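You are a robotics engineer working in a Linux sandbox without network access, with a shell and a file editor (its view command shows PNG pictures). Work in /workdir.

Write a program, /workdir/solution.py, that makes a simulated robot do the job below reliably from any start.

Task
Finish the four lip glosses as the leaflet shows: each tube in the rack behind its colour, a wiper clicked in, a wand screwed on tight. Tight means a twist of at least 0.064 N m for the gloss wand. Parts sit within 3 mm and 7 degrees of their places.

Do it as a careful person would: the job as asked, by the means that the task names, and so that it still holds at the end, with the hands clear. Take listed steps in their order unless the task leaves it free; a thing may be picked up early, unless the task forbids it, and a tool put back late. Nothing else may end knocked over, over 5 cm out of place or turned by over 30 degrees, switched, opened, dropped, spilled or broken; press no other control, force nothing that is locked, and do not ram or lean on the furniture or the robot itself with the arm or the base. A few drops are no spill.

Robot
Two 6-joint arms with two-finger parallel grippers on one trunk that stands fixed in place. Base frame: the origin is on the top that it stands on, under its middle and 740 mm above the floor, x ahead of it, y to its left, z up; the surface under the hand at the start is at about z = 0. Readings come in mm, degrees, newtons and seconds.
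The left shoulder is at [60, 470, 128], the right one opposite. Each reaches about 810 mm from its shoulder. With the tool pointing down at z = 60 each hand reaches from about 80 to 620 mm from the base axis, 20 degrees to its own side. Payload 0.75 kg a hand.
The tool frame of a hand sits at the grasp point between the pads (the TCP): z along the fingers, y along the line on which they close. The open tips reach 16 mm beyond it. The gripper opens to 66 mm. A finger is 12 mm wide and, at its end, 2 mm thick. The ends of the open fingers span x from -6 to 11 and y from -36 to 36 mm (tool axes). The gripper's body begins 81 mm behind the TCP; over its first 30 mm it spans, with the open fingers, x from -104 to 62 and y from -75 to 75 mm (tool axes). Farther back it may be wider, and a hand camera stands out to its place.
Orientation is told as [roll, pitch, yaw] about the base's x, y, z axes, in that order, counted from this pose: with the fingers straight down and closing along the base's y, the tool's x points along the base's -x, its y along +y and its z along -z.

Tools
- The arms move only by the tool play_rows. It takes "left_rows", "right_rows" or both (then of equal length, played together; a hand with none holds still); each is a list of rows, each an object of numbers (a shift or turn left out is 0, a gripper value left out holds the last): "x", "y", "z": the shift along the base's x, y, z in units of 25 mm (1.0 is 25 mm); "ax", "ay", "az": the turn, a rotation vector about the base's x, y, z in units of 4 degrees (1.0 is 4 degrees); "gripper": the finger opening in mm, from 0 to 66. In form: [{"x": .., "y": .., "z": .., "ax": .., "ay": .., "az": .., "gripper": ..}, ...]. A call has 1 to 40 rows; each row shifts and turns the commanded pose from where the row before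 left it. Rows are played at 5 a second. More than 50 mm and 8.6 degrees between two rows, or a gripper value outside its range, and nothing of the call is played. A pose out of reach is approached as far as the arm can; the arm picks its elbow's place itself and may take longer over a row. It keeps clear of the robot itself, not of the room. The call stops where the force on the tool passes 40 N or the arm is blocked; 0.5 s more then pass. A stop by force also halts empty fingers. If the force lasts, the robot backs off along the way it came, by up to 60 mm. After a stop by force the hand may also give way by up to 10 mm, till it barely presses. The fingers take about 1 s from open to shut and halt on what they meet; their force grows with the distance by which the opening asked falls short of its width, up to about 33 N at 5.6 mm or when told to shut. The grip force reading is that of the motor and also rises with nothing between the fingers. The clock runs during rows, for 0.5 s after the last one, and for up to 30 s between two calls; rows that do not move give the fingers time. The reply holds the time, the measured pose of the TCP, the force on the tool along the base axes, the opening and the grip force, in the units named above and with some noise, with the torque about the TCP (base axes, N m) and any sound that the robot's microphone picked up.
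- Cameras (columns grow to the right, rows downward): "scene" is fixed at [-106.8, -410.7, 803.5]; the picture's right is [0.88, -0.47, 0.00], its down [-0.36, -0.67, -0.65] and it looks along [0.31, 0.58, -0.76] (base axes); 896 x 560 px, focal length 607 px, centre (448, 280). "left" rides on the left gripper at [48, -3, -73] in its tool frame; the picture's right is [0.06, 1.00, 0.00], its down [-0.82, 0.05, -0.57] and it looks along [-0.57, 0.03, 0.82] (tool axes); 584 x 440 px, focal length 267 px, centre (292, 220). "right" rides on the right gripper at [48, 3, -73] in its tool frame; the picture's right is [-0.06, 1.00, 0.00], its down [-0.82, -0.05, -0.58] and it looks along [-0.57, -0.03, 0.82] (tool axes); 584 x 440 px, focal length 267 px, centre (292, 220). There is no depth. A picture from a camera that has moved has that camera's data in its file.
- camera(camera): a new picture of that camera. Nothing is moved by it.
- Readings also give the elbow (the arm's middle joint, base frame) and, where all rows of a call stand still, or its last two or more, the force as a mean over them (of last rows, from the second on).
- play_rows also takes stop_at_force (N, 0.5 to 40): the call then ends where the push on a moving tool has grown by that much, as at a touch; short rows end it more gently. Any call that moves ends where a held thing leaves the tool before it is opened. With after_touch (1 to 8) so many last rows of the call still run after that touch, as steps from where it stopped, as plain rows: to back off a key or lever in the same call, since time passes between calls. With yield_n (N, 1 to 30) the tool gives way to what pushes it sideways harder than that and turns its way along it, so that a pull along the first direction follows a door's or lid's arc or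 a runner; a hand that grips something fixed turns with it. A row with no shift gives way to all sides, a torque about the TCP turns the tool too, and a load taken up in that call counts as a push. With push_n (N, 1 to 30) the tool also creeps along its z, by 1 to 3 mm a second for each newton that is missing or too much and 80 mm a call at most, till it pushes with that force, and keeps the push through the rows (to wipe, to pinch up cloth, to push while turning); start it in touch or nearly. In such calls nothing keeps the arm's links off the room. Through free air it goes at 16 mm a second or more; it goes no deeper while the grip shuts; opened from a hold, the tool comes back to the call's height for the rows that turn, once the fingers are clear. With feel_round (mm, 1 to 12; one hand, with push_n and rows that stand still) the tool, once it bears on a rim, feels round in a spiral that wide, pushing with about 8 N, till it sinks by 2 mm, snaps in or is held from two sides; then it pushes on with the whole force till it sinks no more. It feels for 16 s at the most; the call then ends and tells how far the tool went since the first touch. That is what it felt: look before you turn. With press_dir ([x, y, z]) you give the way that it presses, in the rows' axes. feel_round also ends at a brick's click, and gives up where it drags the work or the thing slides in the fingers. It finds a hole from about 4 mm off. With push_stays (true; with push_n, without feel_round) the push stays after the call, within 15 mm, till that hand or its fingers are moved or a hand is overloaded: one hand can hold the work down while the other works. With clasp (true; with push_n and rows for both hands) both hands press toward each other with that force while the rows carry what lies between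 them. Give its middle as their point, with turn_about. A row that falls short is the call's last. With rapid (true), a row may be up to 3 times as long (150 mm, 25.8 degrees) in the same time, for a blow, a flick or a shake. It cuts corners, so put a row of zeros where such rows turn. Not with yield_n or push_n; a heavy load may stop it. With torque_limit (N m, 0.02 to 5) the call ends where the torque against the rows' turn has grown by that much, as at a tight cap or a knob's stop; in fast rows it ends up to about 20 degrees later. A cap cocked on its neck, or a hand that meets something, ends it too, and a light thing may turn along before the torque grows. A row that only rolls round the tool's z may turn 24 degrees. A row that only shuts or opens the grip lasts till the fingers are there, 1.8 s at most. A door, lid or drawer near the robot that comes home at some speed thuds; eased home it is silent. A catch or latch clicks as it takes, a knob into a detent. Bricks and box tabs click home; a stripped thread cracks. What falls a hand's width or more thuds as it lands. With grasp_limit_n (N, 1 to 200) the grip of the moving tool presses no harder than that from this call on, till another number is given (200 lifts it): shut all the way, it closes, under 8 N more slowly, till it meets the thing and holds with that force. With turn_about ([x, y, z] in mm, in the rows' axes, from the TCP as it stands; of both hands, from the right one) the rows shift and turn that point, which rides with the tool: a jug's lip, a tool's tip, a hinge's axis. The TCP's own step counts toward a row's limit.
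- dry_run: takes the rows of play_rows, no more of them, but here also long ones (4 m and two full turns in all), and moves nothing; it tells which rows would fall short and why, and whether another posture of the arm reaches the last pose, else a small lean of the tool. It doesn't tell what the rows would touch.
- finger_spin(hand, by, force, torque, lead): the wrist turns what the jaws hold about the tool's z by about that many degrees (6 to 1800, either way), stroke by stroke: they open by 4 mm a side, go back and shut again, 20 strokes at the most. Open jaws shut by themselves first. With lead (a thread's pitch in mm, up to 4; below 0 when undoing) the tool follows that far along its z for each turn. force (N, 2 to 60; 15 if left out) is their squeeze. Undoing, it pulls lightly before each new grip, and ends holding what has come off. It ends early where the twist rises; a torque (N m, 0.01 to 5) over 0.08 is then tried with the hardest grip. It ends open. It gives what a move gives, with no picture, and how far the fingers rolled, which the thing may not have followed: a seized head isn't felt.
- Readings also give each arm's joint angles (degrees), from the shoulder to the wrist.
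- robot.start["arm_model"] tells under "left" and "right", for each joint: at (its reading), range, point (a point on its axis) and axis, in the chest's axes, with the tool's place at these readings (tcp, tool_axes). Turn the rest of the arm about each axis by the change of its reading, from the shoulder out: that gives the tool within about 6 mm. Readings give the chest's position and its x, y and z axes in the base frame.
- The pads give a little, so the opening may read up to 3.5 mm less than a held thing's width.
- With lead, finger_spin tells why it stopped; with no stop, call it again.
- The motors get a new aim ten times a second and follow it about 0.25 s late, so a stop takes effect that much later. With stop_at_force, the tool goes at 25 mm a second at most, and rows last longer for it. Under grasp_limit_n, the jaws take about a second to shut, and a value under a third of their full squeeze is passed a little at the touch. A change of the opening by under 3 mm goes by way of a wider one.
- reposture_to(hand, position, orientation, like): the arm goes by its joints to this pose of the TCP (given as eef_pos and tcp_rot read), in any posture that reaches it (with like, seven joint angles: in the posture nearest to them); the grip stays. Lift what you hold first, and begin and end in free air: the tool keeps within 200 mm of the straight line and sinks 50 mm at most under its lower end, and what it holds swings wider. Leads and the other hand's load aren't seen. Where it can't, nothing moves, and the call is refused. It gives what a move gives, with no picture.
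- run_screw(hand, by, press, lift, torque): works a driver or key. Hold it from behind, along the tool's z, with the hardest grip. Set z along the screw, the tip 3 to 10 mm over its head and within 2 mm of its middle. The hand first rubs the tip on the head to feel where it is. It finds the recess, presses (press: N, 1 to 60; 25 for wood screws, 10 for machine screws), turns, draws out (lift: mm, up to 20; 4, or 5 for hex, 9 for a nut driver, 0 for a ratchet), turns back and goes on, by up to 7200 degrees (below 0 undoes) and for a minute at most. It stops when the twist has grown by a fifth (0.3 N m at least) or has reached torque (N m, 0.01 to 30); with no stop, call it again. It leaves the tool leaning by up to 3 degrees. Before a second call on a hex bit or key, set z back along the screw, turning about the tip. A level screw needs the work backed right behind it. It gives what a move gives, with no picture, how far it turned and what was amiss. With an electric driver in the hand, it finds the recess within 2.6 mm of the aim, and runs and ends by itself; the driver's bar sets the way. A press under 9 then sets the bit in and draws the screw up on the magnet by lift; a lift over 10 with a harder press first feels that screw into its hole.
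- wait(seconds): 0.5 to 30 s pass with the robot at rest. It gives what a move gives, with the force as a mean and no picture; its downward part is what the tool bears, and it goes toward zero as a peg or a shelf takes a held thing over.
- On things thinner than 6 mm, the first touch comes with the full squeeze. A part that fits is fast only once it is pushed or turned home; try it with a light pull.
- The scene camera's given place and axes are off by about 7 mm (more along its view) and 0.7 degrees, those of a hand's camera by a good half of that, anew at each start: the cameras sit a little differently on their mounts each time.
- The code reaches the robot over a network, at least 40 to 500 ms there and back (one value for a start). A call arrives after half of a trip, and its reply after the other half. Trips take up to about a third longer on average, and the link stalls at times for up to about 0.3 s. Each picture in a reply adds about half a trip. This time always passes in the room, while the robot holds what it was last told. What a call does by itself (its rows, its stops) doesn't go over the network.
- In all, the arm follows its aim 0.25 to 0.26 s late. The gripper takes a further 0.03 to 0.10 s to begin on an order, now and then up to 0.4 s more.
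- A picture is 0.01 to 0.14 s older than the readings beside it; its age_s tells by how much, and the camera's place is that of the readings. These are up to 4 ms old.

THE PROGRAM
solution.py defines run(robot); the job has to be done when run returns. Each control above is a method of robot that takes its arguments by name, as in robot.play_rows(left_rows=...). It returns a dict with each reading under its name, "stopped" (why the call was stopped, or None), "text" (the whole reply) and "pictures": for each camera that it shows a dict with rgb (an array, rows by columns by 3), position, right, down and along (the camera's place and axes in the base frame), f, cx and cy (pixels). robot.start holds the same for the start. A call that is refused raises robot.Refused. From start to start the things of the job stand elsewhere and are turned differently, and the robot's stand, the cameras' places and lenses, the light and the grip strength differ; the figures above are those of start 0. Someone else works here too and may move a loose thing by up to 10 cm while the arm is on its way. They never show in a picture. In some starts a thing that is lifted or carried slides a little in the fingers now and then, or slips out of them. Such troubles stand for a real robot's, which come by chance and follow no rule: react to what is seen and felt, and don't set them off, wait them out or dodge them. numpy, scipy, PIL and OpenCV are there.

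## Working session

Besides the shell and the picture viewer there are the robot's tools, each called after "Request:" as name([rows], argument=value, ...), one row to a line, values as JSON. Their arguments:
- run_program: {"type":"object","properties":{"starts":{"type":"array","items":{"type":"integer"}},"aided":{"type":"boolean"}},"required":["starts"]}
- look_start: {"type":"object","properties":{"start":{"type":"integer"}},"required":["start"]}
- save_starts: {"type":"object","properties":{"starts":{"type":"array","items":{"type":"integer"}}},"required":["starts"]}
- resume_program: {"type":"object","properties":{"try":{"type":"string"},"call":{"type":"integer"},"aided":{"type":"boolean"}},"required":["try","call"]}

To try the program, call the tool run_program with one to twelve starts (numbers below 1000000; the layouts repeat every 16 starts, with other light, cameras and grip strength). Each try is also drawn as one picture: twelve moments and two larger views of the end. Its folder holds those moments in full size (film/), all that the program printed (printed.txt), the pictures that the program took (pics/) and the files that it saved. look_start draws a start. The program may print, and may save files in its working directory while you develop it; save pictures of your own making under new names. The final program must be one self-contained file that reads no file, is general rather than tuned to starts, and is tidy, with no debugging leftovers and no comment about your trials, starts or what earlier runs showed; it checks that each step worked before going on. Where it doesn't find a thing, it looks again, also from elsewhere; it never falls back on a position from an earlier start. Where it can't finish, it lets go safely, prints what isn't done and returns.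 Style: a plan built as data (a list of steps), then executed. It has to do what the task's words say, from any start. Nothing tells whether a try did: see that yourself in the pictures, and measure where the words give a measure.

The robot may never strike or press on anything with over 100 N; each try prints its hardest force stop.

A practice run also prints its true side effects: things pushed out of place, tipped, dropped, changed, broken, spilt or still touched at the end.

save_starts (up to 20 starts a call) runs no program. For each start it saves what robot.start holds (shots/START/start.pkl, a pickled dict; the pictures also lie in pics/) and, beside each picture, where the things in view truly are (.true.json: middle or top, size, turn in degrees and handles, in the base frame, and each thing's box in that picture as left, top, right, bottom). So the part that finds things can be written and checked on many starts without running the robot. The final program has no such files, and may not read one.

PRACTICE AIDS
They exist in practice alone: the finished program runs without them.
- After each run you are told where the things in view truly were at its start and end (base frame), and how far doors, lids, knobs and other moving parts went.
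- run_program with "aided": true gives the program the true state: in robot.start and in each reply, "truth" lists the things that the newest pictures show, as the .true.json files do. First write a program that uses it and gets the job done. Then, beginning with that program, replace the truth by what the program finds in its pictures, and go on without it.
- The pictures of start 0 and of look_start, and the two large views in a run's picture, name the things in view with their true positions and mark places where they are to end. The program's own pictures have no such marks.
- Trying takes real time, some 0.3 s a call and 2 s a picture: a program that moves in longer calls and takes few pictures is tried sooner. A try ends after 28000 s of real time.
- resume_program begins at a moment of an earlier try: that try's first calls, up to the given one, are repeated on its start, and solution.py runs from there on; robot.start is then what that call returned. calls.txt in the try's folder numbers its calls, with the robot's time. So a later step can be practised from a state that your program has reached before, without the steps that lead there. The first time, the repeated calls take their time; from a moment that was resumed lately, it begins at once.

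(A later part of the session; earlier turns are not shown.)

View /workdir/runs/022_start100/film.png

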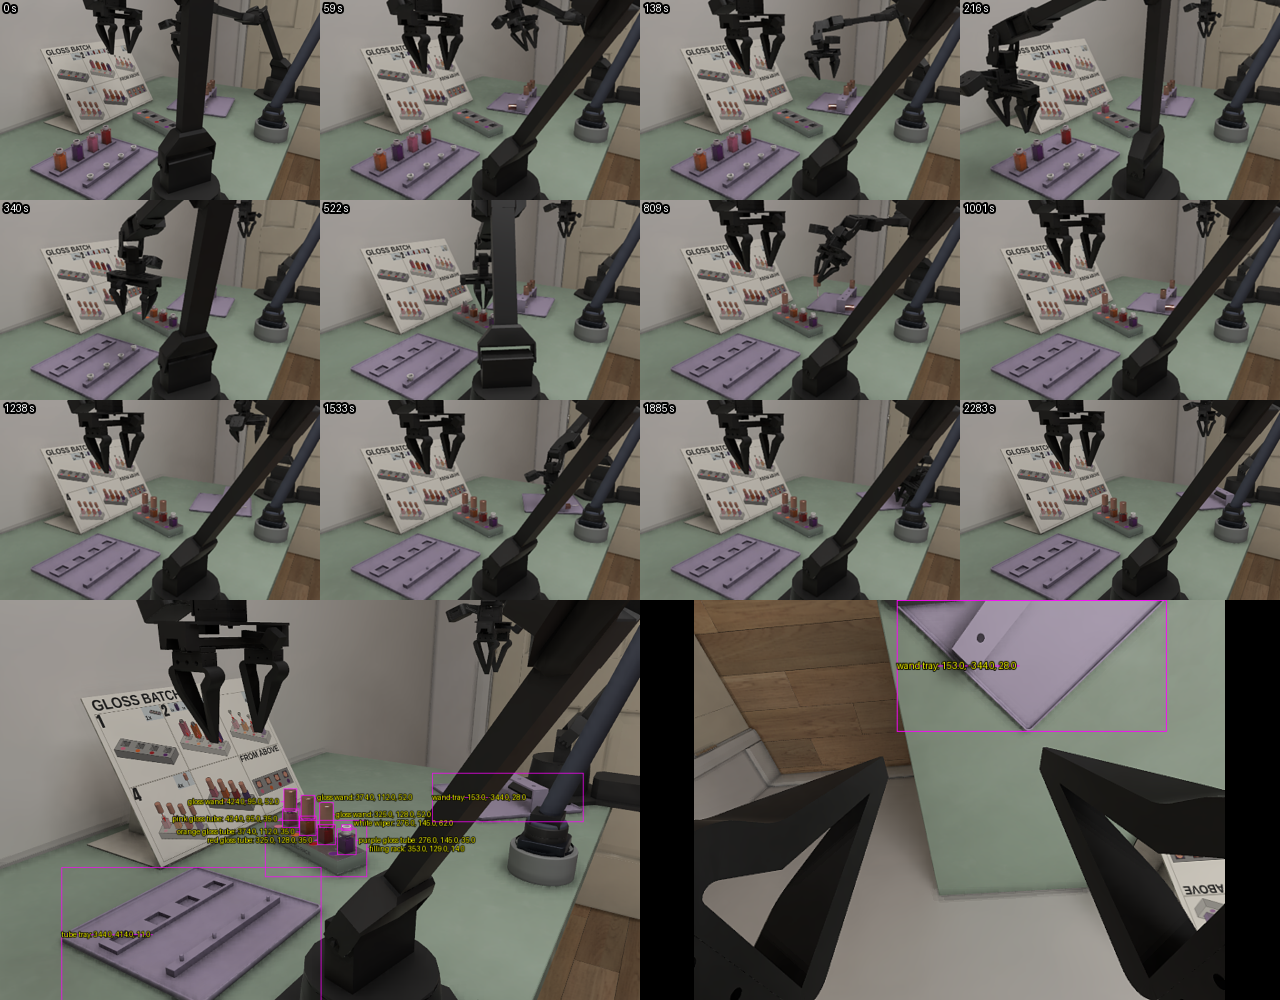

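```bash
cd /workdir; ls; ls dev | head -100; ls runs | tail -20; wc -l solution.py dev/src/*
```

```text
dev
pics
runs
shots
solution.py
src
start0
__pycache__
a.py
build.py
crop.py
e1.py
e2.py
e3.py
e4.py
e5.py
e6.py
ed.py
geo.py
gloss.py
gloss018.py
kin.py
lay.py
lib0.py
lint.py
rack0.py
rec.py
rp.py
sheet.py
src_018
src_022
sv.py
t1.py
t10.py
t11.py
t12.py
t13.py
t14.py
t15.py
t16.py
t17.py
t18.py
t2.py
t20.py
t21.py
t22.py
t23.py
t3.py
t30.py
t31.py
t32.py
t33.py
t34.py
t35.py
t36.py
t37.py
t38.py
t39.py
t4.py
t40.py
t41.py
t42.py
t43.py
t44.py
t45.py
t46.py
t47.py
t5.py
t50.py
t51.py
t52.py
t53.py
t54.py
t55.py
t56.py
t57.py
t58.py
t59.py
t6.py
t60.py
t61.py
t62.py
t63.py
t64.py
t65.py
t66.py
t67.py
t68.py
t69.py
t7.py
t8.py
t9.py
tr.py
trace.py
trace_fault.py
tw.py
vw.py
021_start73
021_start76
021_start78
021_start79
021_start82
021_start85
021_start86
021_start95
022_start100
022_start101
022_start102
022_start103
022_start104
022_start105
022_start106
022_start107
022_start96
022_start97
022_start98
022_start99
 1971 solution.py
 1971 totalwc: 'dev/src/*': No such file or directory
```

```bash
cd /workdir; cat runs/022_start100/printed.txt; wc -l runs/022_start100/calls.txt; ls runs/022_start100; ls runs/022_start100/pics | wc -l
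```

```text
pink, set a wand in the tube: the wand is not where it was seen
orange, set a wand in the tube: the orange pocket is out of this grasp's reach
purple, set a wand in the tube: the fingers shut to 0.1 mm, not on the wand
purple, set a wand in the tube: the right arm was stopped: stopped in row 3 (right hand): the force on the tool passed its limit at 44 N (the readings are from after the stop); the commanded pose is now the measured one
purple, set a wand in the tube: the right arm was stopped: stopped in row 4 (right hand): the force on the tool passed its limit at 50 N (the readings are from after the stop); the commanded pose is now the measured one
purple, set a wand in the tube: the fingers shut to 0.1 mm, not on the wand
purple, set a wand in the tube: the fingers shut to 0.1 mm, not on the wand
purple, set a wand in the tube: the fingers shut to 0.0 mm, not on the wand
Not done: purple, set a wand in the tube
Not done: purple, screw the wand tight
1132 runs/022_start100/calls.txt
calls.txt
film
film.png
pics
printed.txt
solution.py
574
```

```bash
cd /workdir; wc -l src/*; cat src/10_base.py src/20_arm.py
```

```text
  167 src/10_base.py
  223 src/20_arm.py
  180 src/30_view.py
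  122 src/40_calibration.py
   95 src/45_things.py
  245 src/50_find.py
  162 src/60_room.py
  270 src/70_bench.py
  329 src/80_carry.py
  107 src/85_finish.py
   51 src/90_plan.py
 1951 total
"""Assemble four lip glosses: tubes into the rack, wipers into the tubes, wands screwed on.

Lengths are in mm, angles in degrees, places in the robot's base frame.
"""
import collections
import contextlib
import copy
import itertools
import operator

import cv2
import numpy as np
from scipy.spatial.transform import Rotation

UP = np.array([0.0, 0.0, 1.0])
FINGERS_DOWN = np.diag([-1.0, 1.0, -1.0])
by_cost, by_score = operator.itemgetter(0), operator.itemgetter(-1)


class Trouble(Exception):
    """A step did not work out; the text tells what was seen or felt."""


class NoWay(Trouble):
    """A hand cannot get to a pose, and has not set out."""


# ---------------------------------------------------------------- geometry

def turn(vector):
    return Rotation.from_rotvec(np.array(vector, float), degrees=True).as_matrix()


def turn_of(matrix):
    return Rotation.from_matrix(matrix).as_rotvec(degrees=True)


def about_z(angle):
    return turn([0, 0, angle])


def norm(vector):
    return np.linalg.norm(vector, axis=-1)


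def unit(vector):
    return vector / (norm(vector)[..., None] + 1e-12)


def heading(vector):
    return np.degrees(np.arctan2(vector[1], vector[0]))


def wrap(angle, period=360.0):
    return (angle + period / 2) % period - period / 2


def angle_between(a, b):
    return np.degrees(np.arccos(np.clip(unit(a) @ unit(b), -1, 1)))


def at_height(point, z):
    return np.array([point[0], point[1], z], float)


def hand_axes(facing, lean=0.0):
    """Tool axes with the camera looking toward `facing` and the fingers leaning that way."""
    return about_z(facing) @ turn([0, -lean, 0]) @ FINGERS_DOWN


def straightened(axes, lean):
    """Tool axes that are tipped toward fingers down until they lean by no more than this."""
    return turn(unit(np.cross(axes[:, 2], -UP)) * max(0, angle_between(axes[:, 2], -UP) - lean)) @ axes


class Pose:
    """A place and a set of axes."""

    def __init__(self, place, axes=None):
        self.place = np.array(place, float)
        self.axes = np.eye(3) if axes is None else np.array(axes, float)

    def __matmul__(self, other):
        return Pose(self.outer(other.place), self.axes @ other.axes)

    @property
    def axis(self):
        return self.axes[:, 2]

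    def inverse(self):
        return Pose(-self.place @ self.axes, self.axes.T)

    def outer(self, points):
        return np.asarray(points, float) @ self.axes.T + self.place

    def inner(self, points):
        return (np.asarray(points, float) - self.place) @ self.axes

    def shifted(self, shift):
        return Pose(self.place + shift, self.axes)

    def spun(self, angle):
        return Pose(self.place, self.axes @ about_z(angle))

    def nudged(self, change):
        return Pose(self.place + change[:3], turn(change[3:]) @ self.axes)

    def change_to(self, other):
        return np.r_[other.place - self.place, turn_of(other.axes @ self.axes.T)]


def stack(poses):
    """Many poses as one, for the kinematics."""
    return Pose([pose.place for pose in poses], [pose.axes for pose in poses])


def ring(radius, *heights):
    angles = np.linspace(0, 2 * np.pi, 32, endpoint=False)
    return np.array([[radius * np.cos(a), radius * np.sin(a), z] for z in heights for a in angles])


def box(xs, ys, zs):
    return np.array(list(itertools.product(xs, ys, zs)), float)


def block(xs, ys, zs, rounded=False):
    """A box, or the upright cylinder within it: the pose of its middle, its half sizes, and which it is."""
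    spans = np.array([xs, ys, zs], float)
    return Pose(spans.mean(1)), np.ptp(spans, axis=1) / 2, rounded


def rod(radius, zs, x=0.0, y=0.0):
    return block((x - radius, x + radius), (y - radius, y + radius), zs, True)


def placed(blocks, pose):
    return [(pose @ middle, half, rounded) for middle, half, rounded in blocks]


class Solids:
    """Blocks that stand in the way of a hand or of a line of sight."""

    def __init__(self, blocks):
        poses, halves, rounded = zip(*blocks)
        self.halves, self.rounded = np.array(halves, np.float32).T, np.array(rounded)
        self.axes = np.array([pose.axes for pose in poses], np.float32).transpose(1, 2, 0).reshape(3, -1)
        self.origins = np.array([pose.inverse().place for pose in poses], np.float32).T

    def inner(self, points):
        flat = np.asarray(points, np.float32).reshape(-1, 3) @ self.axes
        return flat.reshape(np.shape(points)[:-1] + self.origins.shape) + self.origins

    def distance(self, points):
        """From each point to the nearest block; below zero inside one."""
        spans = np.abs(self.inner(points))
        spans[..., 0, self.rounded] = np.hypot(spans[..., 0, self.rounded], spans[..., 1, self.rounded])
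        spans[..., 1, self.rounded] = 0
        beyond = spans - self.halves
        return (np.sqrt((np.maximum(beyond, 0) ** 2).sum(-2)) + np.minimum(beyond.max(-2), 0)).min(-1)

    def hide(self, eye, points):
        """Whether a block lies between the eye and each point, by more than a graze."""
        start = self.inner(eye)
        way = self.inner(points + 3 * unit(eye - points)) - start + 1e-4
        first, second = (-self.halves - start) / way, (self.halves - start) / way
        enters, leaves = np.minimum(first, second).max(-2), np.maximum(first, second).min(-2)
        return ((enters < leaves) & (enters < 1) & (leaves > 0)).any(-1)
# ---------------------------------------------------------------- arms

JOINTS = [0, 1, 3, 4, 5, 6]
LINKS = np.array([[0, 0, 0], [59.5, 0, 300], [0, 0, 200], [0, 0, 100], [0, 0, 104.8], [0, 0, 95]])
LAG = np.array([0.26, 0.48, 0.38, 0.12, 0.05, 0.18])      # by which a joint trails its command
MOUNTS = {"left": Pose([48, -2.87, -73], turn([-28.11, -26.48, 83.59])),
          "right": Pose([48, 2.87, -73], turn([-26.86, -28.55, 90.17]))}
OFFSET, SAG, BASE, LENS = slice(0, 6), slice(6, 8), slice(8, 10), slice(10, 16)
SPREAD = np.array([3, 3, 3, 3, 3, 3, 0.25, 0.25, 0.5, 0.5, 4, 4, 4, 0.4, 0.4, 0.4])
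OPEN = 66.0
STRETCHED, FOLDED = 24.0, 158.0      # the least and the most bend of the elbow at which the arm is used


def eased(steps):
    """Shares of a way, in at least so many steps, that start and end gently."""
    t = np.linspace(0, 1, int(np.nan_to_num(steps) * 1.3) + 3)[1:]
    return (t + t * t * (3 - 2 * t)) / 2


class Chain:
    """The kinematics of one arm: waist, shoulder, elbow, and a wrist whose three axes meet in a point."""

    def __init__(self, model, chest):
        self.shoulder = np.array(model["point"][1]) + chest
        self.limits = np.array(model["range"])[JOINTS] + [4, -4]
        self.limits[3:5] = [-150, 150], [15, self.limits[4, 1]]      # well clear of a flip of the wrist
        self.limits[2, 1] = min(self.limits[2, 1], FOLDED)
        self.sense = np.sign(model["axis"][0][2])
        self.axes = np.array([[0, 0, self.sense], [0, 1, 0]])[[0, 1, 1, 0, 1, 0]]
        self.cross = np.cross(np.eye(3), self.axes[:, None])

    def forward(self, q):
        """Tool place, tool axes, joint points and joint axes, for one posture or a stack of them."""
        angles = np.radians(q)[..., None, None]
        turns = np.eye(3) + np.sin(angles) * self.cross + (1 - np.cos(angles)) * (self.cross @ self.cross)
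        frame = np.broadcast_to(np.eye(3), turns.shape[:-3] + (3, 3))
        place, points, axes = self.shoulder + frame @ np.zeros(3), [], []
        for j in range(6):
            points.append(place)
            axes.append(frame @ self.axes[j])
            frame = frame @ turns[..., j, :, :]
            place = place + frame @ LINKS[j]
        return place, frame, np.stack(points, -2), np.stack(axes, -2)

    def pose(self, q):
        return Pose(*self.forward(q)[:2])

    def inverse(self, place, axes):
        """The elbow-up joint angles for a tool pose or a stack of them; not numbers where it is too far."""
        reach = place - axes @ LINKS[4:].sum(0) - self.shoulder
        upper, fore = norm(LINKS[1]), norm(LINKS[2] + LINKS[3])
        crank, waist = np.arctan2(LINKS[1, 0], LINKS[1, 2]), np.arctan2(reach[..., 1], reach[..., 0])
        cosine = (norm(reach) ** 2 - upper ** 2 - fore ** 2) / (2 * upper * fore)
        bend = np.arccos(np.where(np.abs(cosine) < 1, cosine, np.nan))
        rise = np.arctan2(norm(reach[..., :2]), reach[..., 2]) - np.arctan2(np.sin(bend), upper / fore + cosine)
        forearm = Rotation.from_euler("ZY", np.stack([waist, np.nan_to_num(rise + bend)], -1)).as_matrix()
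        rest = np.swapaxes(forearm, -1, -2) @ axes
        twist, roll = np.arctan2(rest[..., 1, 2], rest[..., 0, 2]), np.arctan2(rest[..., 2, 1], -rest[..., 2, 0])
        angles = [waist, rise - crank, bend + crank, twist, np.arccos(np.clip(rest[..., 2, 2], -1, 1)), roll]
        return np.degrees(np.stack(angles, -1)) * self.axes.sum(1)

    def allows(self, q):
        return np.all((q > self.limits[:, 0]) & (q < self.limits[:, 1]), -1) & (q[..., 2] > STRETCHED)

    def aim(self, q):
        """The pose to command for a posture: the soft joints hang below their command under the arm's weight."""
        place, _, points, axes = self.forward(q)
        elbow, wrist, tool = ((axes * np.cross(point - points, UP)).sum(1) for point in (points[2], points[4], place))
        droop = np.array([0, 1.02 * elbow[1] + 0.58 * wrist[1], 0.77 * wrist[2], 0.9 * tool[3], 0.9 * tool[4], 0])
        return self.pose(q + droop / 400)

    def jacobian(self, q, point):
        """How a point that rides on the tool shifts and turns with each joint."""
        place, frame, points, axes = self.forward(q)
        shifts = np.radians(np.cross(axes, place + frame @ np.array(point, float) - points))
        return np.vstack([shifts.T, axes.T])


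class Arm:
    """One arm: where it truly is, given its readings and the calibration, and how to move it."""

    def __init__(self, robot, name):
        self.robot, self.name = robot, name
        self.side = 1 if name == "left" else -1
        self.chain = Chain(robot.start["arm_model"][name], np.array(robot.start["chest position"]).round())
        self.shoulder = self.chain.shoulder
        self.errors = np.zeros(len(SPREAD))
        self.lead = np.zeros(6)
        self.mat_colours = []
        self.snaps = 0
        self.load = None      # the part in the fingers, with its pose in the tool's axes
        self.read(robot.start)
        self.picture_bias = self.tool_in(robot.start["pictures"][name]).place - self.reading.place

    def read(self, reply):
        angles = Rotation.from_euler("xyz", reply[self.name + "_tcp_rot"], degrees=True)
        self.reading = Pose(reply[self.name + "_eef_pos"], angles.as_matrix() @ FINGERS_DOWN)
        self.q = self.chain.inverse(self.reading.place, self.reading.axes)
        self.width, self.force = reply[self.name + "_width"], reply[self.name + "_contact_force"]

    def hear(self, reply):
        self.snaps += "snap" in str(reply.get("heard"))
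        return reply

    def tool_in(self, picture):
        axes = Rotation.from_matrix(np.array([picture["right"], picture["down"], picture["along"]]).T)
        return Pose(picture["position"], axes.as_matrix()) @ MOUNTS[self.name].inverse()

    def look(self):
        picture = self.hear(self.robot.camera(camera=self.name))["pictures"][self.name]
        tool = self.tool_in(picture)
        return View(self, self.chain.inverse(tool.place - self.picture_bias, tool.axes), picture)

    def joint_errors(self, q, errors):
        """What the joints truly have beyond their readings: fixed offsets and a sag under weight."""
        points = self.chain.forward(q)[2]
        outward = unit((points[..., 4, :] - points[..., 1, :]) * [1, 1, 0])[..., None, :]
        levers = ((points[..., 5:6, :] - points[..., 1:3, :]) * outward).sum(-1) / 400
        sag = np.zeros(np.shape(q))
        sag[..., 1:3] = errors[SAG] * levers
        return errors[OFFSET] + sag

    def tool_at(self, q, errors):
        place, axes = self.chain.forward(q + self.joint_errors(q, errors))[:2]
        return place + np.r_[errors[BASE], 0], axes

    def mount(self, errors=None):
        return MOUNTS[self.name].nudged((self.errors if errors is None else errors)[LENS])

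    def pose(self, q=None):
        return Pose(*self.tool_at(self.q if q is None else q, self.errors))

    def joints_for(self, goal):
        """The readings at which the tool is truly at the goal, or at each of a stack of goals."""
        q = self.chain.inverse(goal.place - np.r_[self.errors[BASE], 0], goal.axes)
        return q - self.joint_errors(q - self.errors[OFFSET], self.errors)

    def call(self, rows, **options):
        reply = self.hear(self.robot.play_rows(**{self.name + "_rows": rows}, **options))
        self.read(reply)
        return reply["stopped"]

    def play(self, path, width=None, touching=False, **options):
        """Lead the joints along a path of readings, each commanded ahead by its lag. Tells why it stopped.

        What a move falls short by is made up in the next one, unless the tool may be touching something.
        """
        if not np.isfinite(path).all():
            raise Trouble(f"the {self.name} arm does not reach that far")
        start, last, lead = self.q, self.q, self.lead
        command, rows = self.chain.aim(start + lead), []
        for q in path:
            lead = np.where(np.abs(q - last) > 0.02, np.sign(q - last) * LAG, np.clip(lead, -0.6 * LAG, 0.6 * LAG))
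            target = self.chain.aim(q + lead)
            change = command.change_to(target)
            pieces = int(max(norm(change[:3]) / 48, norm(change[3:]) / 8.4)) + 1
            row = dict(zip(("x", "y", "z", "ax", "ay", "az"), (change / [25, 25, 25, 4, 4, 4] / pieces).tolist()))
            if width is not None:
                row["gripper"] = float(width)
            rows += [row] * pieces
            command, last = target, q
        rows.append({"x": 0.0})
        for i in range(0, len(rows), 40):
            stopped = self.call(rows[i:i + 40], **options)
            if stopped:
                self.lead = np.zeros(6)
                return stopped
        moved = ((self.q - start) * np.sign(lead) > 0.3) & (np.abs(lead) == LAG)
        trailing = last + lead - self.q
        self.lead = trailing if touching else np.where(moved, lead, np.clip(trailing, -LAG, LAG))
        return None

    def follow(self, path, width=None, touching=False):
        stopped = self.play(path, width, touching)
        if stopped:
            raise Trouble(f"the {self.name} arm was stopped: {stopped}")

    def line(self, q, goal, step=30.0):
        """A path that takes the tool straight from a posture to the goal."""
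        start = self.pose(q)
        change = start.change_to(goal)
        shares = eased(max(norm(change[:3]) / step, norm(change[3:]) / 6))
        return np.array([self.joints_for(start.nudged(share * change)) for share in shares])

    def sweep(self, q, end):
        """A path on which all joints turn evenly from one posture to another."""
        apart = self.pose(q).change_to(self.pose(end))
        return q + np.outer(eased(max(norm(apart[:3]) / 40, np.abs(end - q).max() / 7)), end - q)

    def go(self, goal, step=30.0, width=None):
        self.follow(self.line(self.q, goal, step), width)

    def miss(self, goal, point):
        pose = self.pose()
        return np.r_[goal.outer(point) - pose.outer(point), pose.change_to(goal)[3:]]

    def settle(self, goal, point, across=0.7, height=1.0, angle=1.5, tries=8):
        """Work a point of the tool onto its goal, by the readings, or until it stands on something."""
        tolerance = np.array([across, height, angle])
        for _ in range(tries):
            step, miss = self.joints_for(goal) - self.q, self.miss(goal, point)
            if np.all([norm(miss[:2]), abs(miss[2]), norm(miss[3:])] < tolerance) or miss[2] < 0 < self.force[2] - 10:
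                break
            if norm(miss[:3]) < 2.5 and norm(miss[3:]) < angle:
                step = self.trim(miss, point, np.repeat(tolerance, [2, 1, 3]))
            self.follow(self.q + np.outer(eased(norm(miss[:3]) / 8), step))

    def trim(self, miss, point, tolerance):
        """The joint step for a last small miss: few joints, and none turned back without need."""
        jacobian = self.chain.jacobian(self.q + self.errors[OFFSET], point) / tolerance[:, None]
        wanted, best = miss / tolerance, (np.inf, None)
        for used in list(itertools.product((False, True), repeat=6))[1:]:
            used, step = np.array(used), np.zeros(6)
            step[used] = np.linalg.lstsq(jacobian[:, used], wanted, rcond=None)[0]
            scatter = (0.03 + 0.06 * np.abs(np.sign(step) * LAG - self.lead)) * used
            cost = norm(jacobian @ step - wanted) ** 2 + ((jacobian * scatter) ** 2).sum()
            if cost < best[0]:
                best = (cost, step)
        return best[1]

    def grip(self, width, squeeze=200):
        self.call([{"gripper": float(width)}, {"x": 0.0}], grasp_limit_n=squeeze)
        return self.width
```

```bash
cd /workdir; cat src/45_things.py src/60_room.py
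```

```text
# ---------------------------------------------------------------- the things of the job

COLOURS = {"pink": (1, 0.68, 0.84), "orange": (1, 0.6, 0.33), "red": (1, 0.25, 0.3), "purple": (0.83, 0.43, 1)}
TUBE_HUES = {"pink": -19, "orange": 12, "red": -1, "purple": -77}
WORK_RADIUS = 580.0
RACK_TOP = 27.0
RACK_BODY = (-103.7, 103.7), (-30.75, 30.75), (0, RACK_TOP)
DOTS = box((-78, -26, 26, 78), (-18.2,), (RACK_TOP,))
DOT = ring(7.8, 0)
POCKETS = DOTS + [0, 27, 0]
NESTS, PEGS, HOLES = (box((-81, -27, 27, 81), (y,), (z,)) for y, z in ((45, 64), (-55, 27), (-20, 91)))
TRAY_FLOOR = block((-120, 120), (-120, 120), (-30, 5))
TRAY_SHAPE = [(box((-120, 120), (-120, 120), (0, 7)), not_green)]


class Kind:
    """What a kind of thing looks like and what room it takes. A part's origin is the middle of its top."""

    def __init__(self, name, shape, blocks, **facts):
        self.name, self.shape, self.blocks = name, shape, blocks
        self.__dict__.update(facts)


class Thing:
    def __init__(self, kind, pose, colour=None):
        self.kind, self.pose, self.colour = kind, pose, colour
        self.stray = False      # not simply in a slot of its tray
        self.fast = False       # clicked in or screwed tight

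    def blocks(self):
        return placed(self.kind.blocks, self.pose)

    def heart(self):
        return self.pose.outer([0, 0, -self.kind.heart])

    def tip(self):
        return self.pose.outer([0, 0, -self.kind.length])

    def landmarks(self):
        """Points that a good picture of a part shows."""
        return self.pose.outer(ring(self.kind.width / 3, *np.linspace(0, -0.5 * self.kind.length, 3))[::8])

    def balls(self):
        """Balls (x, y, z, radius) that stand for a part's bulk."""
        balls = []
        for middle, half, _ in self.blocks():
            radius = min(half)
            sides = [np.linspace(-spare, spare, int(2 * spare / max(radius, 3)) + 2) for spare in half - radius]
            points = np.unique(box(*sides), axis=0)
            points = points[norm(points[:, :2]) < half[0] - radius + 0.5]
            balls.append(np.c_[middle.outer(points), np.full(len(points), radius)])
        return np.vstack(balls)

    def gaps(self, solids):
        """How far each of a part's balls stays from the solids."""
        balls = self.balls()
        return solids.distance(balls[:, :3]) - balls[:, 3]


RACK = Kind("rack", [(solid, any_colour) for solid in [*DOTS[:, None] + DOT, box(*RACK_BODY)]], [block(*RACK_BODY)])
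TUBE_TRAY = Kind("tube tray", TRAY_SHAPE,
                 [TRAY_FLOOR, block((-104, 104), (28, 62), (0, 11.7)), block((-100, 100), (-62, -48), (0, 14.7))]
                 + [rod(2.5, (14, 22), x, y) for x, y, _ in PEGS])
WAND_TRAY = Kind("wand tray", TRAY_SHAPE,
                 [TRAY_FLOOR, block((-108, 108), (-37, -3), (50, 55))]
                 + [block((x - 2, x + 2), (-37, -3), (0, 50)) for x in (-106, 106)])
LEAFLET = Kind("leaflet", [], placed([block((-5, 60), (-215, 215), (0, 295))], Pose([0, 0, 0], turn([0, 24, 0]))))

# heart: depth of the piece that stands out in pictures; core: points that show its colour;
# sure: share of its outline that a true match shows; lying: tilts at which it is laid down, and its top's heights;
# depths: where the pads can take it; pad: which point of them does; squeeze: in N; spins: the grasps round its axis;
# top: its height in the rack; entry: the depths by which it is let into its seat; capture: how far off it goes in;
# beyond: by how much its seat looks farther from the camera than it is.
TUBE = Kind("tube",
            [(ring(8, 0), light), (ring(5.35, 0), dark), (box((-8.3, 8.3), (-8.3, 8.3), (-17.5, -55)), vivid)],
            [block((-11, 11), (-11, 11), (-59, -12)), rod(8, (-12, 0))],
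            length=59, width=22, heart=36, core=ring(3, -24, -32, -40, -48)[::8], sure=0.4, lying={90: 11},
            depths=(23, 40), pad=(3, 0, 11), squeeze=200, spins=range(0, 360, 90),
            top=64, entry=(4, 11, 18, 23), capture=1.4, beyond=0.6)
WIPER = Kind("wiper",
             [(ring(7.47, 0, -3), any_colour), (np.vstack([ring(5.65, -3, -9.5), ring(4.3, -12)]), any_colour),
              (ring(5.5, 0), dark)],
             [rod(7.4, (-3, 0)), rod(5, (-12, -3))],
             length=12, width=14.8, heart=4, core=ring(3, -2, -5, -8)[::4], sure=0.55, lying={76: 8, 105: 9.5},
             depths=(1.5, 7), pad=(3.5, 0, 13.2), squeeze=18, spins=range(0, 360, 15),
             top=68.5, entry=(3, 5.5, 8), capture=1.5, beyond=-0.6)
WAND = Kind("wand",
            [(ring(11.3, -1.3, -36), any_colour), (ring(1.8, -37, -78), any_colour)],
            [rod(11.3, (-36, 0)), rod(2, (-78, -36))],
            length=78, width=22.6, heart=18, core=ring(3, -6, -14, -22, -30)[::8], sure=0.55, lying={90: 11.3},
            depths=(19, 30, 48), pad=(3, 0, 11), squeeze=200, spins=range(0, 360, 15),
            top=96, entry=(5, 14, 30, 44, 51), capture=2.2, beyond=0.3)
STEM = 3.6
NECK = [(ring(8, 0, -11), light)]
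SLOTS = {TUBE: (TUBE_TRAY, NESTS), WIPER: (TUBE_TRAY, PEGS), WAND: (WAND_TRAY, HOLES)}
# ---------------------------------------------------------------- room for the hands

CLEAR = 112.0      # between jobs, a hand and its load stay above this height
TABLE = block((-400, 1200), (-900, 900), (-100, 0))
TRUNK = [rod(28, (0, 600)), rod(55, (0, 50))]
TRUNK += [rod(radius, (0, top), 60, y) for radius, top in ((110, 25), (65, 110)) for y in (-470, 470)]
HAND_BODY = [((-45, 20), (-72, 72), (-78, -50)), ((-100, 58), (-71, 71), (-136, -85)),
             ((30, 68), (-20, 20), (-96, -66))]
SWERVES = [(30, 0, 0), (60, 30, 0), (20, 0, 50), (30, 80, 0), (40, 50, 90), (110, 80, 0), (60, 160, 0),
           (110, -40, 0), (90, 120, 120)]      # upward, toward the shoulder, away from the trunk


def hand_balls(width, load=None):
    """Balls (x, y, z, radius) in the tool's axes that cover the hand and its load."""
    balls = [load.balls()] if load else []
    for back, side in itertools.product((0, 4, 8, 13, 19, 26, 34, 43, 54, 66), (1, -1)):
        corners = finger(width, side, back)[4:]
        points = np.vstack([corners, (corners[0::2] + corners[1::2]) / 2])
        balls.append(np.c_[points, np.full(6, 0.3 + 0.04 * back)])
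    for spans in HAND_BODY:
        points = box(*(np.linspace(low, high, int((high - low) / 26) + 2) for low, high in spans))
        points = points[np.any((points == np.min(spans, 1)) | (points == np.max(spans, 1)), 1)]
        balls.append(np.c_[points, np.full(len(points), 8)])
    return np.vstack(balls)


def clearance(arm, q, balls, solids):
    """How far the hand and the forearm stay from the solids, for each of a stack of postures."""
    place, axes = arm.tool_at(q, arm.errors)
    points = place[..., None, :] + balls[:, :3] @ np.swapaxes(axes, -1, -2)
    elbow, _, wrist, flange = np.moveaxis(arm.chain.forward(q)[2][..., 2:, :], -2, 0)
    limb = np.stack([(wrist + flange) / 2] + [wrist + part * (elbow - wrist) for part in (0, 0.2, 0.4)], -2)
    gaps = np.minimum((solids.distance(points) - balls[:, 3]).min(-1), solids.distance(limb).min(-1) - 45)
    return np.nan_to_num(gaps, nan=-np.inf)


def strain(arm, q):
    """How awkward each posture is: twisted, stretched or near a joint's end. Infinite if it is out of range."""
    margins = np.nan_to_num(np.minimum(q - arm.chain.limits[:, 0], arm.chain.limits[:, 1] - q)).clip(0)
    cost = np.abs(q[..., 3]) / 70 + np.abs(q[..., 5]) / 300 + 3 * np.exp(-margins / 7).sum(-1)
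    return np.where(arm.chain.allows(q), cost + 8 * np.exp((STRETCHED - q[..., 2]) / 16), np.inf)


def raised(pose, balls, height=CLEAR):
    """The tool's pose straight above this one at which all of the balls clear the height."""
    return pose.shifted(UP * max(0, height - (pose.outer(balls[:, :3])[:, 2] - balls[:, 3]).min()))


def rise(arm, least=0.0, step=30.0):
    """Take a hand straight up until it and its load are clear, as far as the arm reaches."""
    goal = raised(arm.pose().shifted(UP * least), hand_balls(arm.width, arm.load))
    path = arm.line(arm.q, goal, step)
    path = path[path[:, 2] > STRETCHED - 2]
    if len(path) and goal.place[2] > arm.pose().place[2] + 8:
        arm.follow(path)


def way_across(arm, end, balls, solids):
    """A path to a posture that keeps the balls off the solids: the plain one, or else one that bends aside."""
    middle = (arm.q + end) / 2
    inward, outward = (unit(way * [1, 1, 0]) for way in (arm.shoulder - arm.pose(middle).place, arm.pose(end).place))
    shifts = [UP * up + inward * back + outward * out for up, back, out in SWERVES]
    routes = [[arm.joints_for(arm.pose(q).shifted(shift)) for q in postures]
              for postures in ([middle], [arm.q, end]) for shift in shifts]
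    rated = []
    for vias in [[]] + [vias for vias in routes if arm.chain.allows(np.array(vias)).all()]:
        path = np.vstack([arm.sweep(a, b) for a, b in zip([arm.q, *vias], [*vias, end])])
        gaps = clearance(arm, path, balls, solids)
        rated.append((path, gaps.min() - min(14, gaps[0] - 2, gaps[-1] - 2)))
        if rated[-1][1] >= 0:
            break
    path, spare = max(rated, key=by_score)
    if spare < -8:
        raise NoWay(f"the {arm.name} hand has no free way to {arm.pose(end).place.round()}")
    return path


def glide(arm, goal, point, step):
    """Work a point of the tool toward its goal in straight steps, each of which makes up for the last."""
    for left in range(int(norm(arm.miss(goal, point)[:3]) / step), -1, -1):
        way = goal.place - arm.pose().place
        arm.go(goal.shifted(-UP * way[2] * left / (left + 1)), step / 2)
    arm.settle(goal, point)


def in_sight(arm, tools, points, width, solids):
    """What share of the points the camera has in plain sight, from each of a stack of tool poses."""
    mount = arm.mount()
    local = (points - tools.place[:, None]) @ tools.axes
    seen, rays = mount.inner(local), local - mount.place
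    shown = np.all(np.abs(seen[..., :2]) < seen[..., 2:] * [1.0, 0.75], -1)
    at_tips = mount.place + rays * (16 - mount.place[2]) / np.maximum(rays[..., 2:], 1)
    shown &= (at_tips[..., 0] > 11) | (np.abs(at_tips[..., 1]) < width / 2 - 2)
    if arm.load:
        shown &= ~Solids(arm.load.blocks()).hide(mount.place, local)
    eyes = tools.place + tools.axes @ mount.place
    return (shown & ~solids.hide(eyes[:, None], points + 0 * eyes[:, None])).mean(-1)


def poses_around(arm, point, height):
    """Tool poses on a level from which the camera looks at a point, from all sides."""
    poses = []
    for facing, lean in itertools.product(range(0, 360, 30), (-20, -5, 10, 25)):
        axes = hand_axes(facing, lean)
        eye, ray = axes @ arm.mount().place, axes @ turn([0, -12, 0]) @ UP
        poses.append(Pose(point + ray * (height + eye[2] - point[2]) / ray[2] - eye, axes))
    return poses


def poses_beside(pose, step):
    """Tool poses that are shifted by some steps from this one, on the level."""
    across, steps = about_z(heading(pose.axes[:, 1])), np.arange(-3, 4) * step
    return [pose.shifted(across @ shift) for shift in box(steps, steps, (0,))]


def way_out(part, solids):
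    """The shifts by which a part is drawn clear of what lies over it, before it is lifted."""
    balls, ways = part.balls(), []
    for draw in (0, 15, 30, 45, 60) if abs(part.pose.axis[2]) < 0.85 else (0,):
        shifts = [0 * UP, 4 * UP, 4 * UP + draw * unit(part.pose.axis * [1, 1, 0])] if draw else [0 * UP]
        path = np.vstack([np.linspace(a, b, 25) for a, b in zip(shifts, shifts[1:] + [shifts[-1] + 75 * UP])])
        gaps = (solids.distance(balls[:, :3] + path[:, None]) - balls[:, 3]).min(-1)
        ways.append((shifts, min(gaps.min() - min(gaps[0], 0), 0) + 0.2 * min(gaps[-18:].min(), 6) - draw / 100))
    return max(ways, key=by_score)[0]


def hold_of(kind, lean, depth, roll=0):
    """A part's pose in the tool's axes when the fingers take it at this lean to its axis, so far below its top."""
    axes = hand_axes(0, lean) @ about_z(roll)
    return Pose(-depth * UP - axes @ kind.pad, axes).inverse()


def girth(kind, hold):
    """How thick a part is between the pads: a wand that lies awkwardly is taken by its stem."""
    return STEM if kind is WAND and hold.inner(kind.pad)[2] < -42 else kind.width


def spans(width, load):
    """Whether fingers that are shut to this width can have the load between them."""
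    return girth(load.kind, load.pose) - 6 < width < load.kind.width + 2.5


def best_spin(arm, part, hold, shifts, opening, solids):
    """Of the ways to turn a grasp round a part's axis, the cost and the spin of the best.

    The open hand must be free where it holds the part, along the shifts, and from there straight up.
    """
    tools = {spin: part.pose.spun(spin) @ hold.inverse() for spin in part.kind.spins}
    tools = {spin: tool for spin, tool in tools.items() if tool.axis[2] < -0.2}
    if not tools:
        return np.inf, None
    balls, carried = hand_balls(opening), hand_balls(opening, Thing(part.kind, hold))
    shifts = shifts + [shifts[-1] + UP * height for height in (8, 20, 40)]
    ways = [[*map(tool.shifted, shifts), raised(tool.shifted(shifts[-1]), carried)] for tool in tools.values()]
    q = arm.joints_for(stack(sum(ways, []))).reshape(len(ways), -1, 6)
    costs = strain(arm, q)
    costs = (costs[:, 0] + costs.max(1)) / 2 + np.where(np.ptp(q, axis=1).max(1) < 70, 0, np.inf)
    for i in np.flatnonzero(np.isfinite(costs)):
        gap = clearance(arm, q[i], balls, solids).min()
        costs[i] += 18 / (gap + 1.5) if gap > 0 else 12 + 8 * gap ** 2 - 8 * gap if gap > -2.5 else np.inf
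        costs[i] += bool(arm.load) * abs(q[i, 0, 5] - arm.q[5]) / 300      # no swinging round for a small gain
    return costs.min(), list(tools)[costs.argmin()] if np.isfinite(costs.min()) else None
```

```bash
cd /workdir; cat src/70_bench.py
```

```text
# ---------------------------------------------------------------- the bench

PARK = (240, 440, 280)
SURVEY = [(260, 370, -90), (340, 320, -90), (360, 170, 45), (300, 170, 90), (250, 60, 0), (280, 120, -90),
          (260, 270, 0), (180, 270, -90)]      # the left hand's x, y and facing; the right one mirrors them


class Bench:
    """What stands where, as the hands' cameras have seen it, and how the hands get about."""

    def __init__(self, robot):
        self.arms = [Arm(robot, "left"), Arm(robot, "right")]
        self.calibration = Calibration(self.arms)
        self.parked = set()
        self.known = False      # whether what follows can be trusted
        self.order = None       # the colours of the rack's dots
        self.fixtures = {}      # by kind: rack, trays, leaflet
        self.loose = []         # parts that are still to be used
        self.mounted = {}       # by kind and colour: parts in the rack
        self.bare = None        # free spots of the mat
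        self.fumbles = collections.Counter()      # by arm and hold: how often that grasp has failed
        self.presses = collections.Counter()      # by colour: how often its wiper was pressed home
        self.turned = collections.Counter()       # by colour: how far its wand has been screwed

    def parts(self):
        return [*self.loose, *self.mounted.values()]

    def blocks(self, *without):
        things = [*self.fixtures.values(), *self.parts()]
        return [each for thing in things if thing not in without for each in thing.blocks()]

    def solids(self, *without):
        return Solids([TABLE, *TRUNK, *self.blocks(*without)])

    def slots(self, kind):
        tray, slots = SLOTS[kind]
        return [self.fixtures[tray].pose @ Pose(slot) for slot in slots]

    def seat(self, kind, colour):
        """A part as it will stand in the rack: a tube in its pocket, a wiper or a wand on that tube."""
        pocket = POCKETS[self.order.index(colour)]
        return Thing(kind, self.fixtures[RACK].pose @ Pose(at_height(pocket, kind.top)), colour)

    def seats(self, kind):
        """The poses in the rack that wait for such a part: it is the next to go into their column."""
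        below = list(SLOTS).index(kind)
        return [self.seat(kind, colour).pose for colour in COLOURS if len(self.column(colour)) == below]

    def column(self, colour):
        return [part for part in self.mounted.values() if part.colour == colour]

    def dots(self):
        return self.fixtures[RACK].pose.outer(DOTS)

    def rack_moved(self, before):
        return norm(self.dots() - before.outer(DOTS)).max() > 12

    def set_rack(self, pose):
        rack = self.fixtures.setdefault(RACK, Thing(RACK, pose))
        for part in self.mounted.values():
            part.pose = pose @ rack.pose.inverse() @ part.pose
        rack.pose = pose

    # ------------------------------------------------------------ getting about

    def travel(self, arm, goal, width=None):
        """Take a hand to the goal, with the other one parked."""
        for other in self.arms:
            if other is not arm:
                self.park(other)
        self.parked.discard(arm)
        self.move(arm, goal, None if arm.load else width)

    def park(self, arm):
        if arm not in self.parked:
            self.move(arm, Pose(np.multiply(PARK, [1, arm.side, 1]), hand_axes(0)), OPEN)
            self.parked.add(arm)

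    def move(self, arm, goal, width):
        """Go straight to a goal that is near and free to reach; else up, across and down."""
        balls, solids = hand_balls(max(arm.width, width or 0), arm.load), self.solids()
        path = arm.line(arm.q, goal, 20)
        short = len(path) < 12 and arm.chain.allows(path).all() and np.abs(path - arm.q).max() < 70
        if not short or clearance(arm, path, balls, solids).min() < 8:
            rise(arm)
            heights = np.linspace(raised(goal, balls).place[2] - goal.place[2], 0, 9)
            above = arm.joints_for(stack([goal.shifted(UP * height) for height in heights]))
            above = above[above[:, 2] > STRETCHED - 2]
            if not len(above):
                raise NoWay(f"the {arm.name} arm does not reach {goal.place.round()}")
            path = way_across(arm, above[0], balls, solids)
            if heights[0] > 1:
                path = np.vstack([path, above[0], above[0], arm.line(above[0], goal, 20)])
        arm.follow(path, width)

    def vantage(self, arm, poses, points, width, bias, without=(), earlier=()):
        """Of these tool poses, the free one that shows the points best and is least like the earlier views."""
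        tools = stack(poses)
        q = arm.joints_for(tools)
        costs = strain(arm, q) / 2 + bias + 8 * (1 - in_sight(arm, tools, points, width, self.solids(*without)))
        rays = unit(tools.place + tools.axes @ arm.mount().place - points.mean(0))
        for view in earlier:
            apart = norm(rays - unit(view.camera.place - points.mean(0)))
            costs += np.nan_to_num(4 * np.exp(-apart / 0.35) + 2 * np.exp(-np.abs(q[:, 5] - view.q[5]) / 50))
        balls, solids = hand_balls(width, arm.load), self.solids()
        order = np.argsort(costs)[:np.isfinite(costs).sum()]
        return next((poses[i] for i in order if clearance(arm, q[i], balls, solids) > 8), None)

    def look_round(self, arm, points, count, height=CLEAR + 22):
        """Pictures of some points from different sides."""
        views, poses = [], poses_around(arm, points.mean(0), height)
        if LEAFLET not in self.fixtures:
            poses = [pose for pose in poses if pose.place[0] < 400]
        while poses and len(views) < count:
            detour = np.nan_to_num(np.abs(arm.joints_for(stack(poses)) - arm.q).max(1)) / 200
            best = self.vantage(arm, poses, points, OPEN, detour, earlier=views)
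            if not best:
                break
            poses.remove(best)
            with contextlib.suppress(NoWay):
                self.travel(arm, best, OPEN)
                views.append(arm.look())
        return views

    def look_from_near(self, arm, pose, points, step, without=()):
        """A picture of some points, from the tool's pose or from as little beside it as shows them."""
        poses, width = poses_beside(pose, step), arm.width if arm.load else OPEN
        best = self.vantage(arm, poses, points, width, norm(stack(poses).place - pose.place) / 60, without)
        if not best:
            raise Trouble(f"the {arm.name} camera has no free view of {points.mean(0).round()}")
        self.travel(arm, best, width)
        return arm.look()

    # ------------------------------------------------------------ finding everything

    def survey(self, shift):
        """Look over the whole bench with both hands, and find all that the job still needs."""
        self.calibration.touched()
        views = []
        for arm in self.arms:
            for x, y, facing in SURVEY:
                pose = Pose([x + shift, arm.side * (y + shift), 270], hand_axes(arm.side * facing, -25))
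                self.travel(arm, pose, OPEN)
                views.append(arm.look())
            if not len(self.calibration.rows[arm]):
                self.calibration.see_fingers(views[-len(SURVEY):])
        self.survey_rack(views)
        self.survey_trays(views)
        self.fixtures[LEAFLET] = Thing(LEAFLET, find_leaflet(views))
        self.bare = find_bare_spots(views)
        doubted = [part for part in self.parts() if part.stray]
        self.loose, self.mounted = [], {key: part for key, part in self.mounted.items() if not part.stray}
        for kind in SLOTS:
            self.survey_slots(views, kind, doubted)
        for kind in (TUBE, WAND, WIPER):
            self.survey_strays(views, kind, doubted)
        self.name_colours(views)
        self.known = True

    def survey_rack(self, views):
        """Find the rack and calibrate by its dots. The first time, add pictures from close by for that."""
        for view in views:
            view.aim()
        if not self.order:
            orders = [found[1] for found in map(find_rack, views) if found]
            if not orders:
                raise Trouble("no picture shows the rack with its four colours")
            self.order = max(orders, key=orders.count)
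        if not sum(map(self.sight_rack, views)):
            raise Trouble("no picture shows the rack")
        for arm in self.arms[::-1] if LEAFLET not in self.fixtures else []:
            for view in self.look_round(arm, self.dots(), 4, height=190):
                self.sight_rack(view)
                views.append(view)

    def sight_rack(self, view):
        view.aim()
        pose, _, points, pixels = find_rack(view, self.order) or [None] * 4
        seen = bool(pose) and (len(points) == 4 or fit([view], RACK.shape, pose, [3, 3, 8, 1, 1, 1.5])[1] > 0.5)
        if seen:
            self.set_rack(self.calibration.see(view, RACK, pose, points, pixels))
        return seen

    def survey_trays(self, views):
        """Find the trays, tell which is which and how each is turned, and calibrate by their rims."""
        def likeness(tray, pose):
            if tray in self.fixtures:
                return -norm(self.fixtures[tray].pose.change_to(pose))
            return sum(match_slot(views, kind, pose @ Pose(slot), None)[1] ** 2
                       for kind, (holder, slots) in SLOTS.items() if holder is tray for slot in slots)

        def best_turn(tray, pose):
            turns = [pose.spun(angle) for angle in range(0, 360, 90)]
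            return max(((Thing(tray, each), likeness(tray, each)) for each in turns), key=by_score)

        for view in views:
            view.aim()
        pairs = [(best_turn(TUBE_TRAY, first), best_turn(WAND_TRAY, second))
                 for first, second in itertools.permutations(find_trays(views))]
        trays = [tray for tray, _ in max(pairs, key=lambda pair: sum(map(by_score, pair)))]
        for tray in trays:
            self.calibration.see_outline(views, tray, Solids(self.fixtures[RACK].blocks() + trays[1].blocks()[1:]))
        self.set_rack(self.calibration.pose_of(RACK))
        for tray in trays:
            self.fixtures[tray.kind] = Thing(tray.kind, self.calibration.pose_of(tray.kind))
        for view in views:
            view.aim()

    def lacks(self, part, others=()):
        """Whether the job still needs such a part, and none is known at its place."""
        known = self.parts()
        if sum(each.kind is part.kind for each in known) == len(COLOURS):
            return False
        return all(norm(part.heart() - each.heart()) > 0.8 * part.kind.width for each in [*known, *others])

    def survey_slots(self, views, kind, doubted):
        found = [match_slot(views, kind, slot, self.solids()) for slot in self.slots(kind)]
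        for part, score in sorted(found, key=by_score, reverse=True):
            if score > kind.sure - 0.1 and self.lacks(part, doubted):
                self.loose.append(part)

    def survey_strays(self, views, kind, doubted):
        """Find the parts that are not plainly in their slots: where they were last, off the rack, then on it."""
        for part in doubted:
            if part.kind is kind and self.lacks(part):
                views += self.examine(kind, part.heart())
        tried = []
        for bearers in ([], [self.fixtures[RACK]]):
            if sum(part.kind is kind for part in self.parts()) < len(COLOURS):
                found = [self.match_stray(views, kind, point) for point in self.blobs(views, kind, bearers)]
                found += [match_slot(views, kind, seat, self.solids()) for seat in self.seats(kind) if bearers]
                for part, score in sorted(found, key=by_score, reverse=True):
                    if score > 0.6 * kind.sure and self.lacks(part, tried):
                        tried.append(part)
                        views += self.examine(kind, part.heart())

    def blobs(self, views, kind, bearers=()):
        """Points that look like such a part and are none that is known: on the mat, the trays or the bearers."""
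        trays = self.fixtures[TUBE_TRAY], self.fixtures[WAND_TRAY]
        return find_blobs(views, kind, TRUNK + self.blocks(*trays, *bearers) + trays[1].blocks()[1:])

    def match_stray(self, views, kind, point):
        floors = [self.fixtures[bearer].blocks()[0] for bearer in (TUBE_TRAY, WAND_TRAY, RACK)]
        return match_stray(views, kind, point, self.solids(), Solids([TABLE, *TRUNK, *floors]))

    def examine(self, kind, point):
        """Look from close by for a part that seems to be at this point, and enter it if so. Gives the pictures."""
        arm = min(self.arms, key=lambda each: norm(point - each.shoulder))
        views = self.look_round(arm, point + ring(kind.width / 2, 0)[::8], 3)
        found = [match_slot(views, kind, berth, self.solids())
                 for berth in self.slots(kind) + self.seats(kind) if norm(Thing(kind, berth).heart() - point) < 20]
        found = [(part, 1.1 * score) for part, score in found] + [self.match_stray(views, kind, point)]
        if views and max(map(by_score, found)) < kind.sure:
            nearby = [blob for blob in self.blobs(views, kind, [self.fixtures[RACK]]) if norm(blob - point) < 50]
            found += [self.match_stray(views, kind, blob) for blob in nearby[:2]]
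        part, score = max(found, key=by_score)
        rival = self.match_stray(views, WAND, part.heart())[1] if kind is TUBE else 0
        if score > max(kind.sure, rival) and self.lacks(part):
            part.stray = True
            self.loose.append(part)
        return views

    def name_colours(self, views):
        tubes = [part for part in self.loose if part.kind is TUBE]
        hues = [tube_hue(best_views(views, tube.heart()), tube) for tube in tubes]
        wanted = [colour for colour in COLOURS if (TUBE, colour) not in self.mounted]
        best = min(itertools.permutations(wanted, len(tubes)),
                   key=lambda colours: sum(wrap(hue - TUBE_HUES[colour]) ** 2 for hue, colour in zip(hues, colours)))
        for tube, colour in zip(tubes, best):
            tube.colour = colour
```

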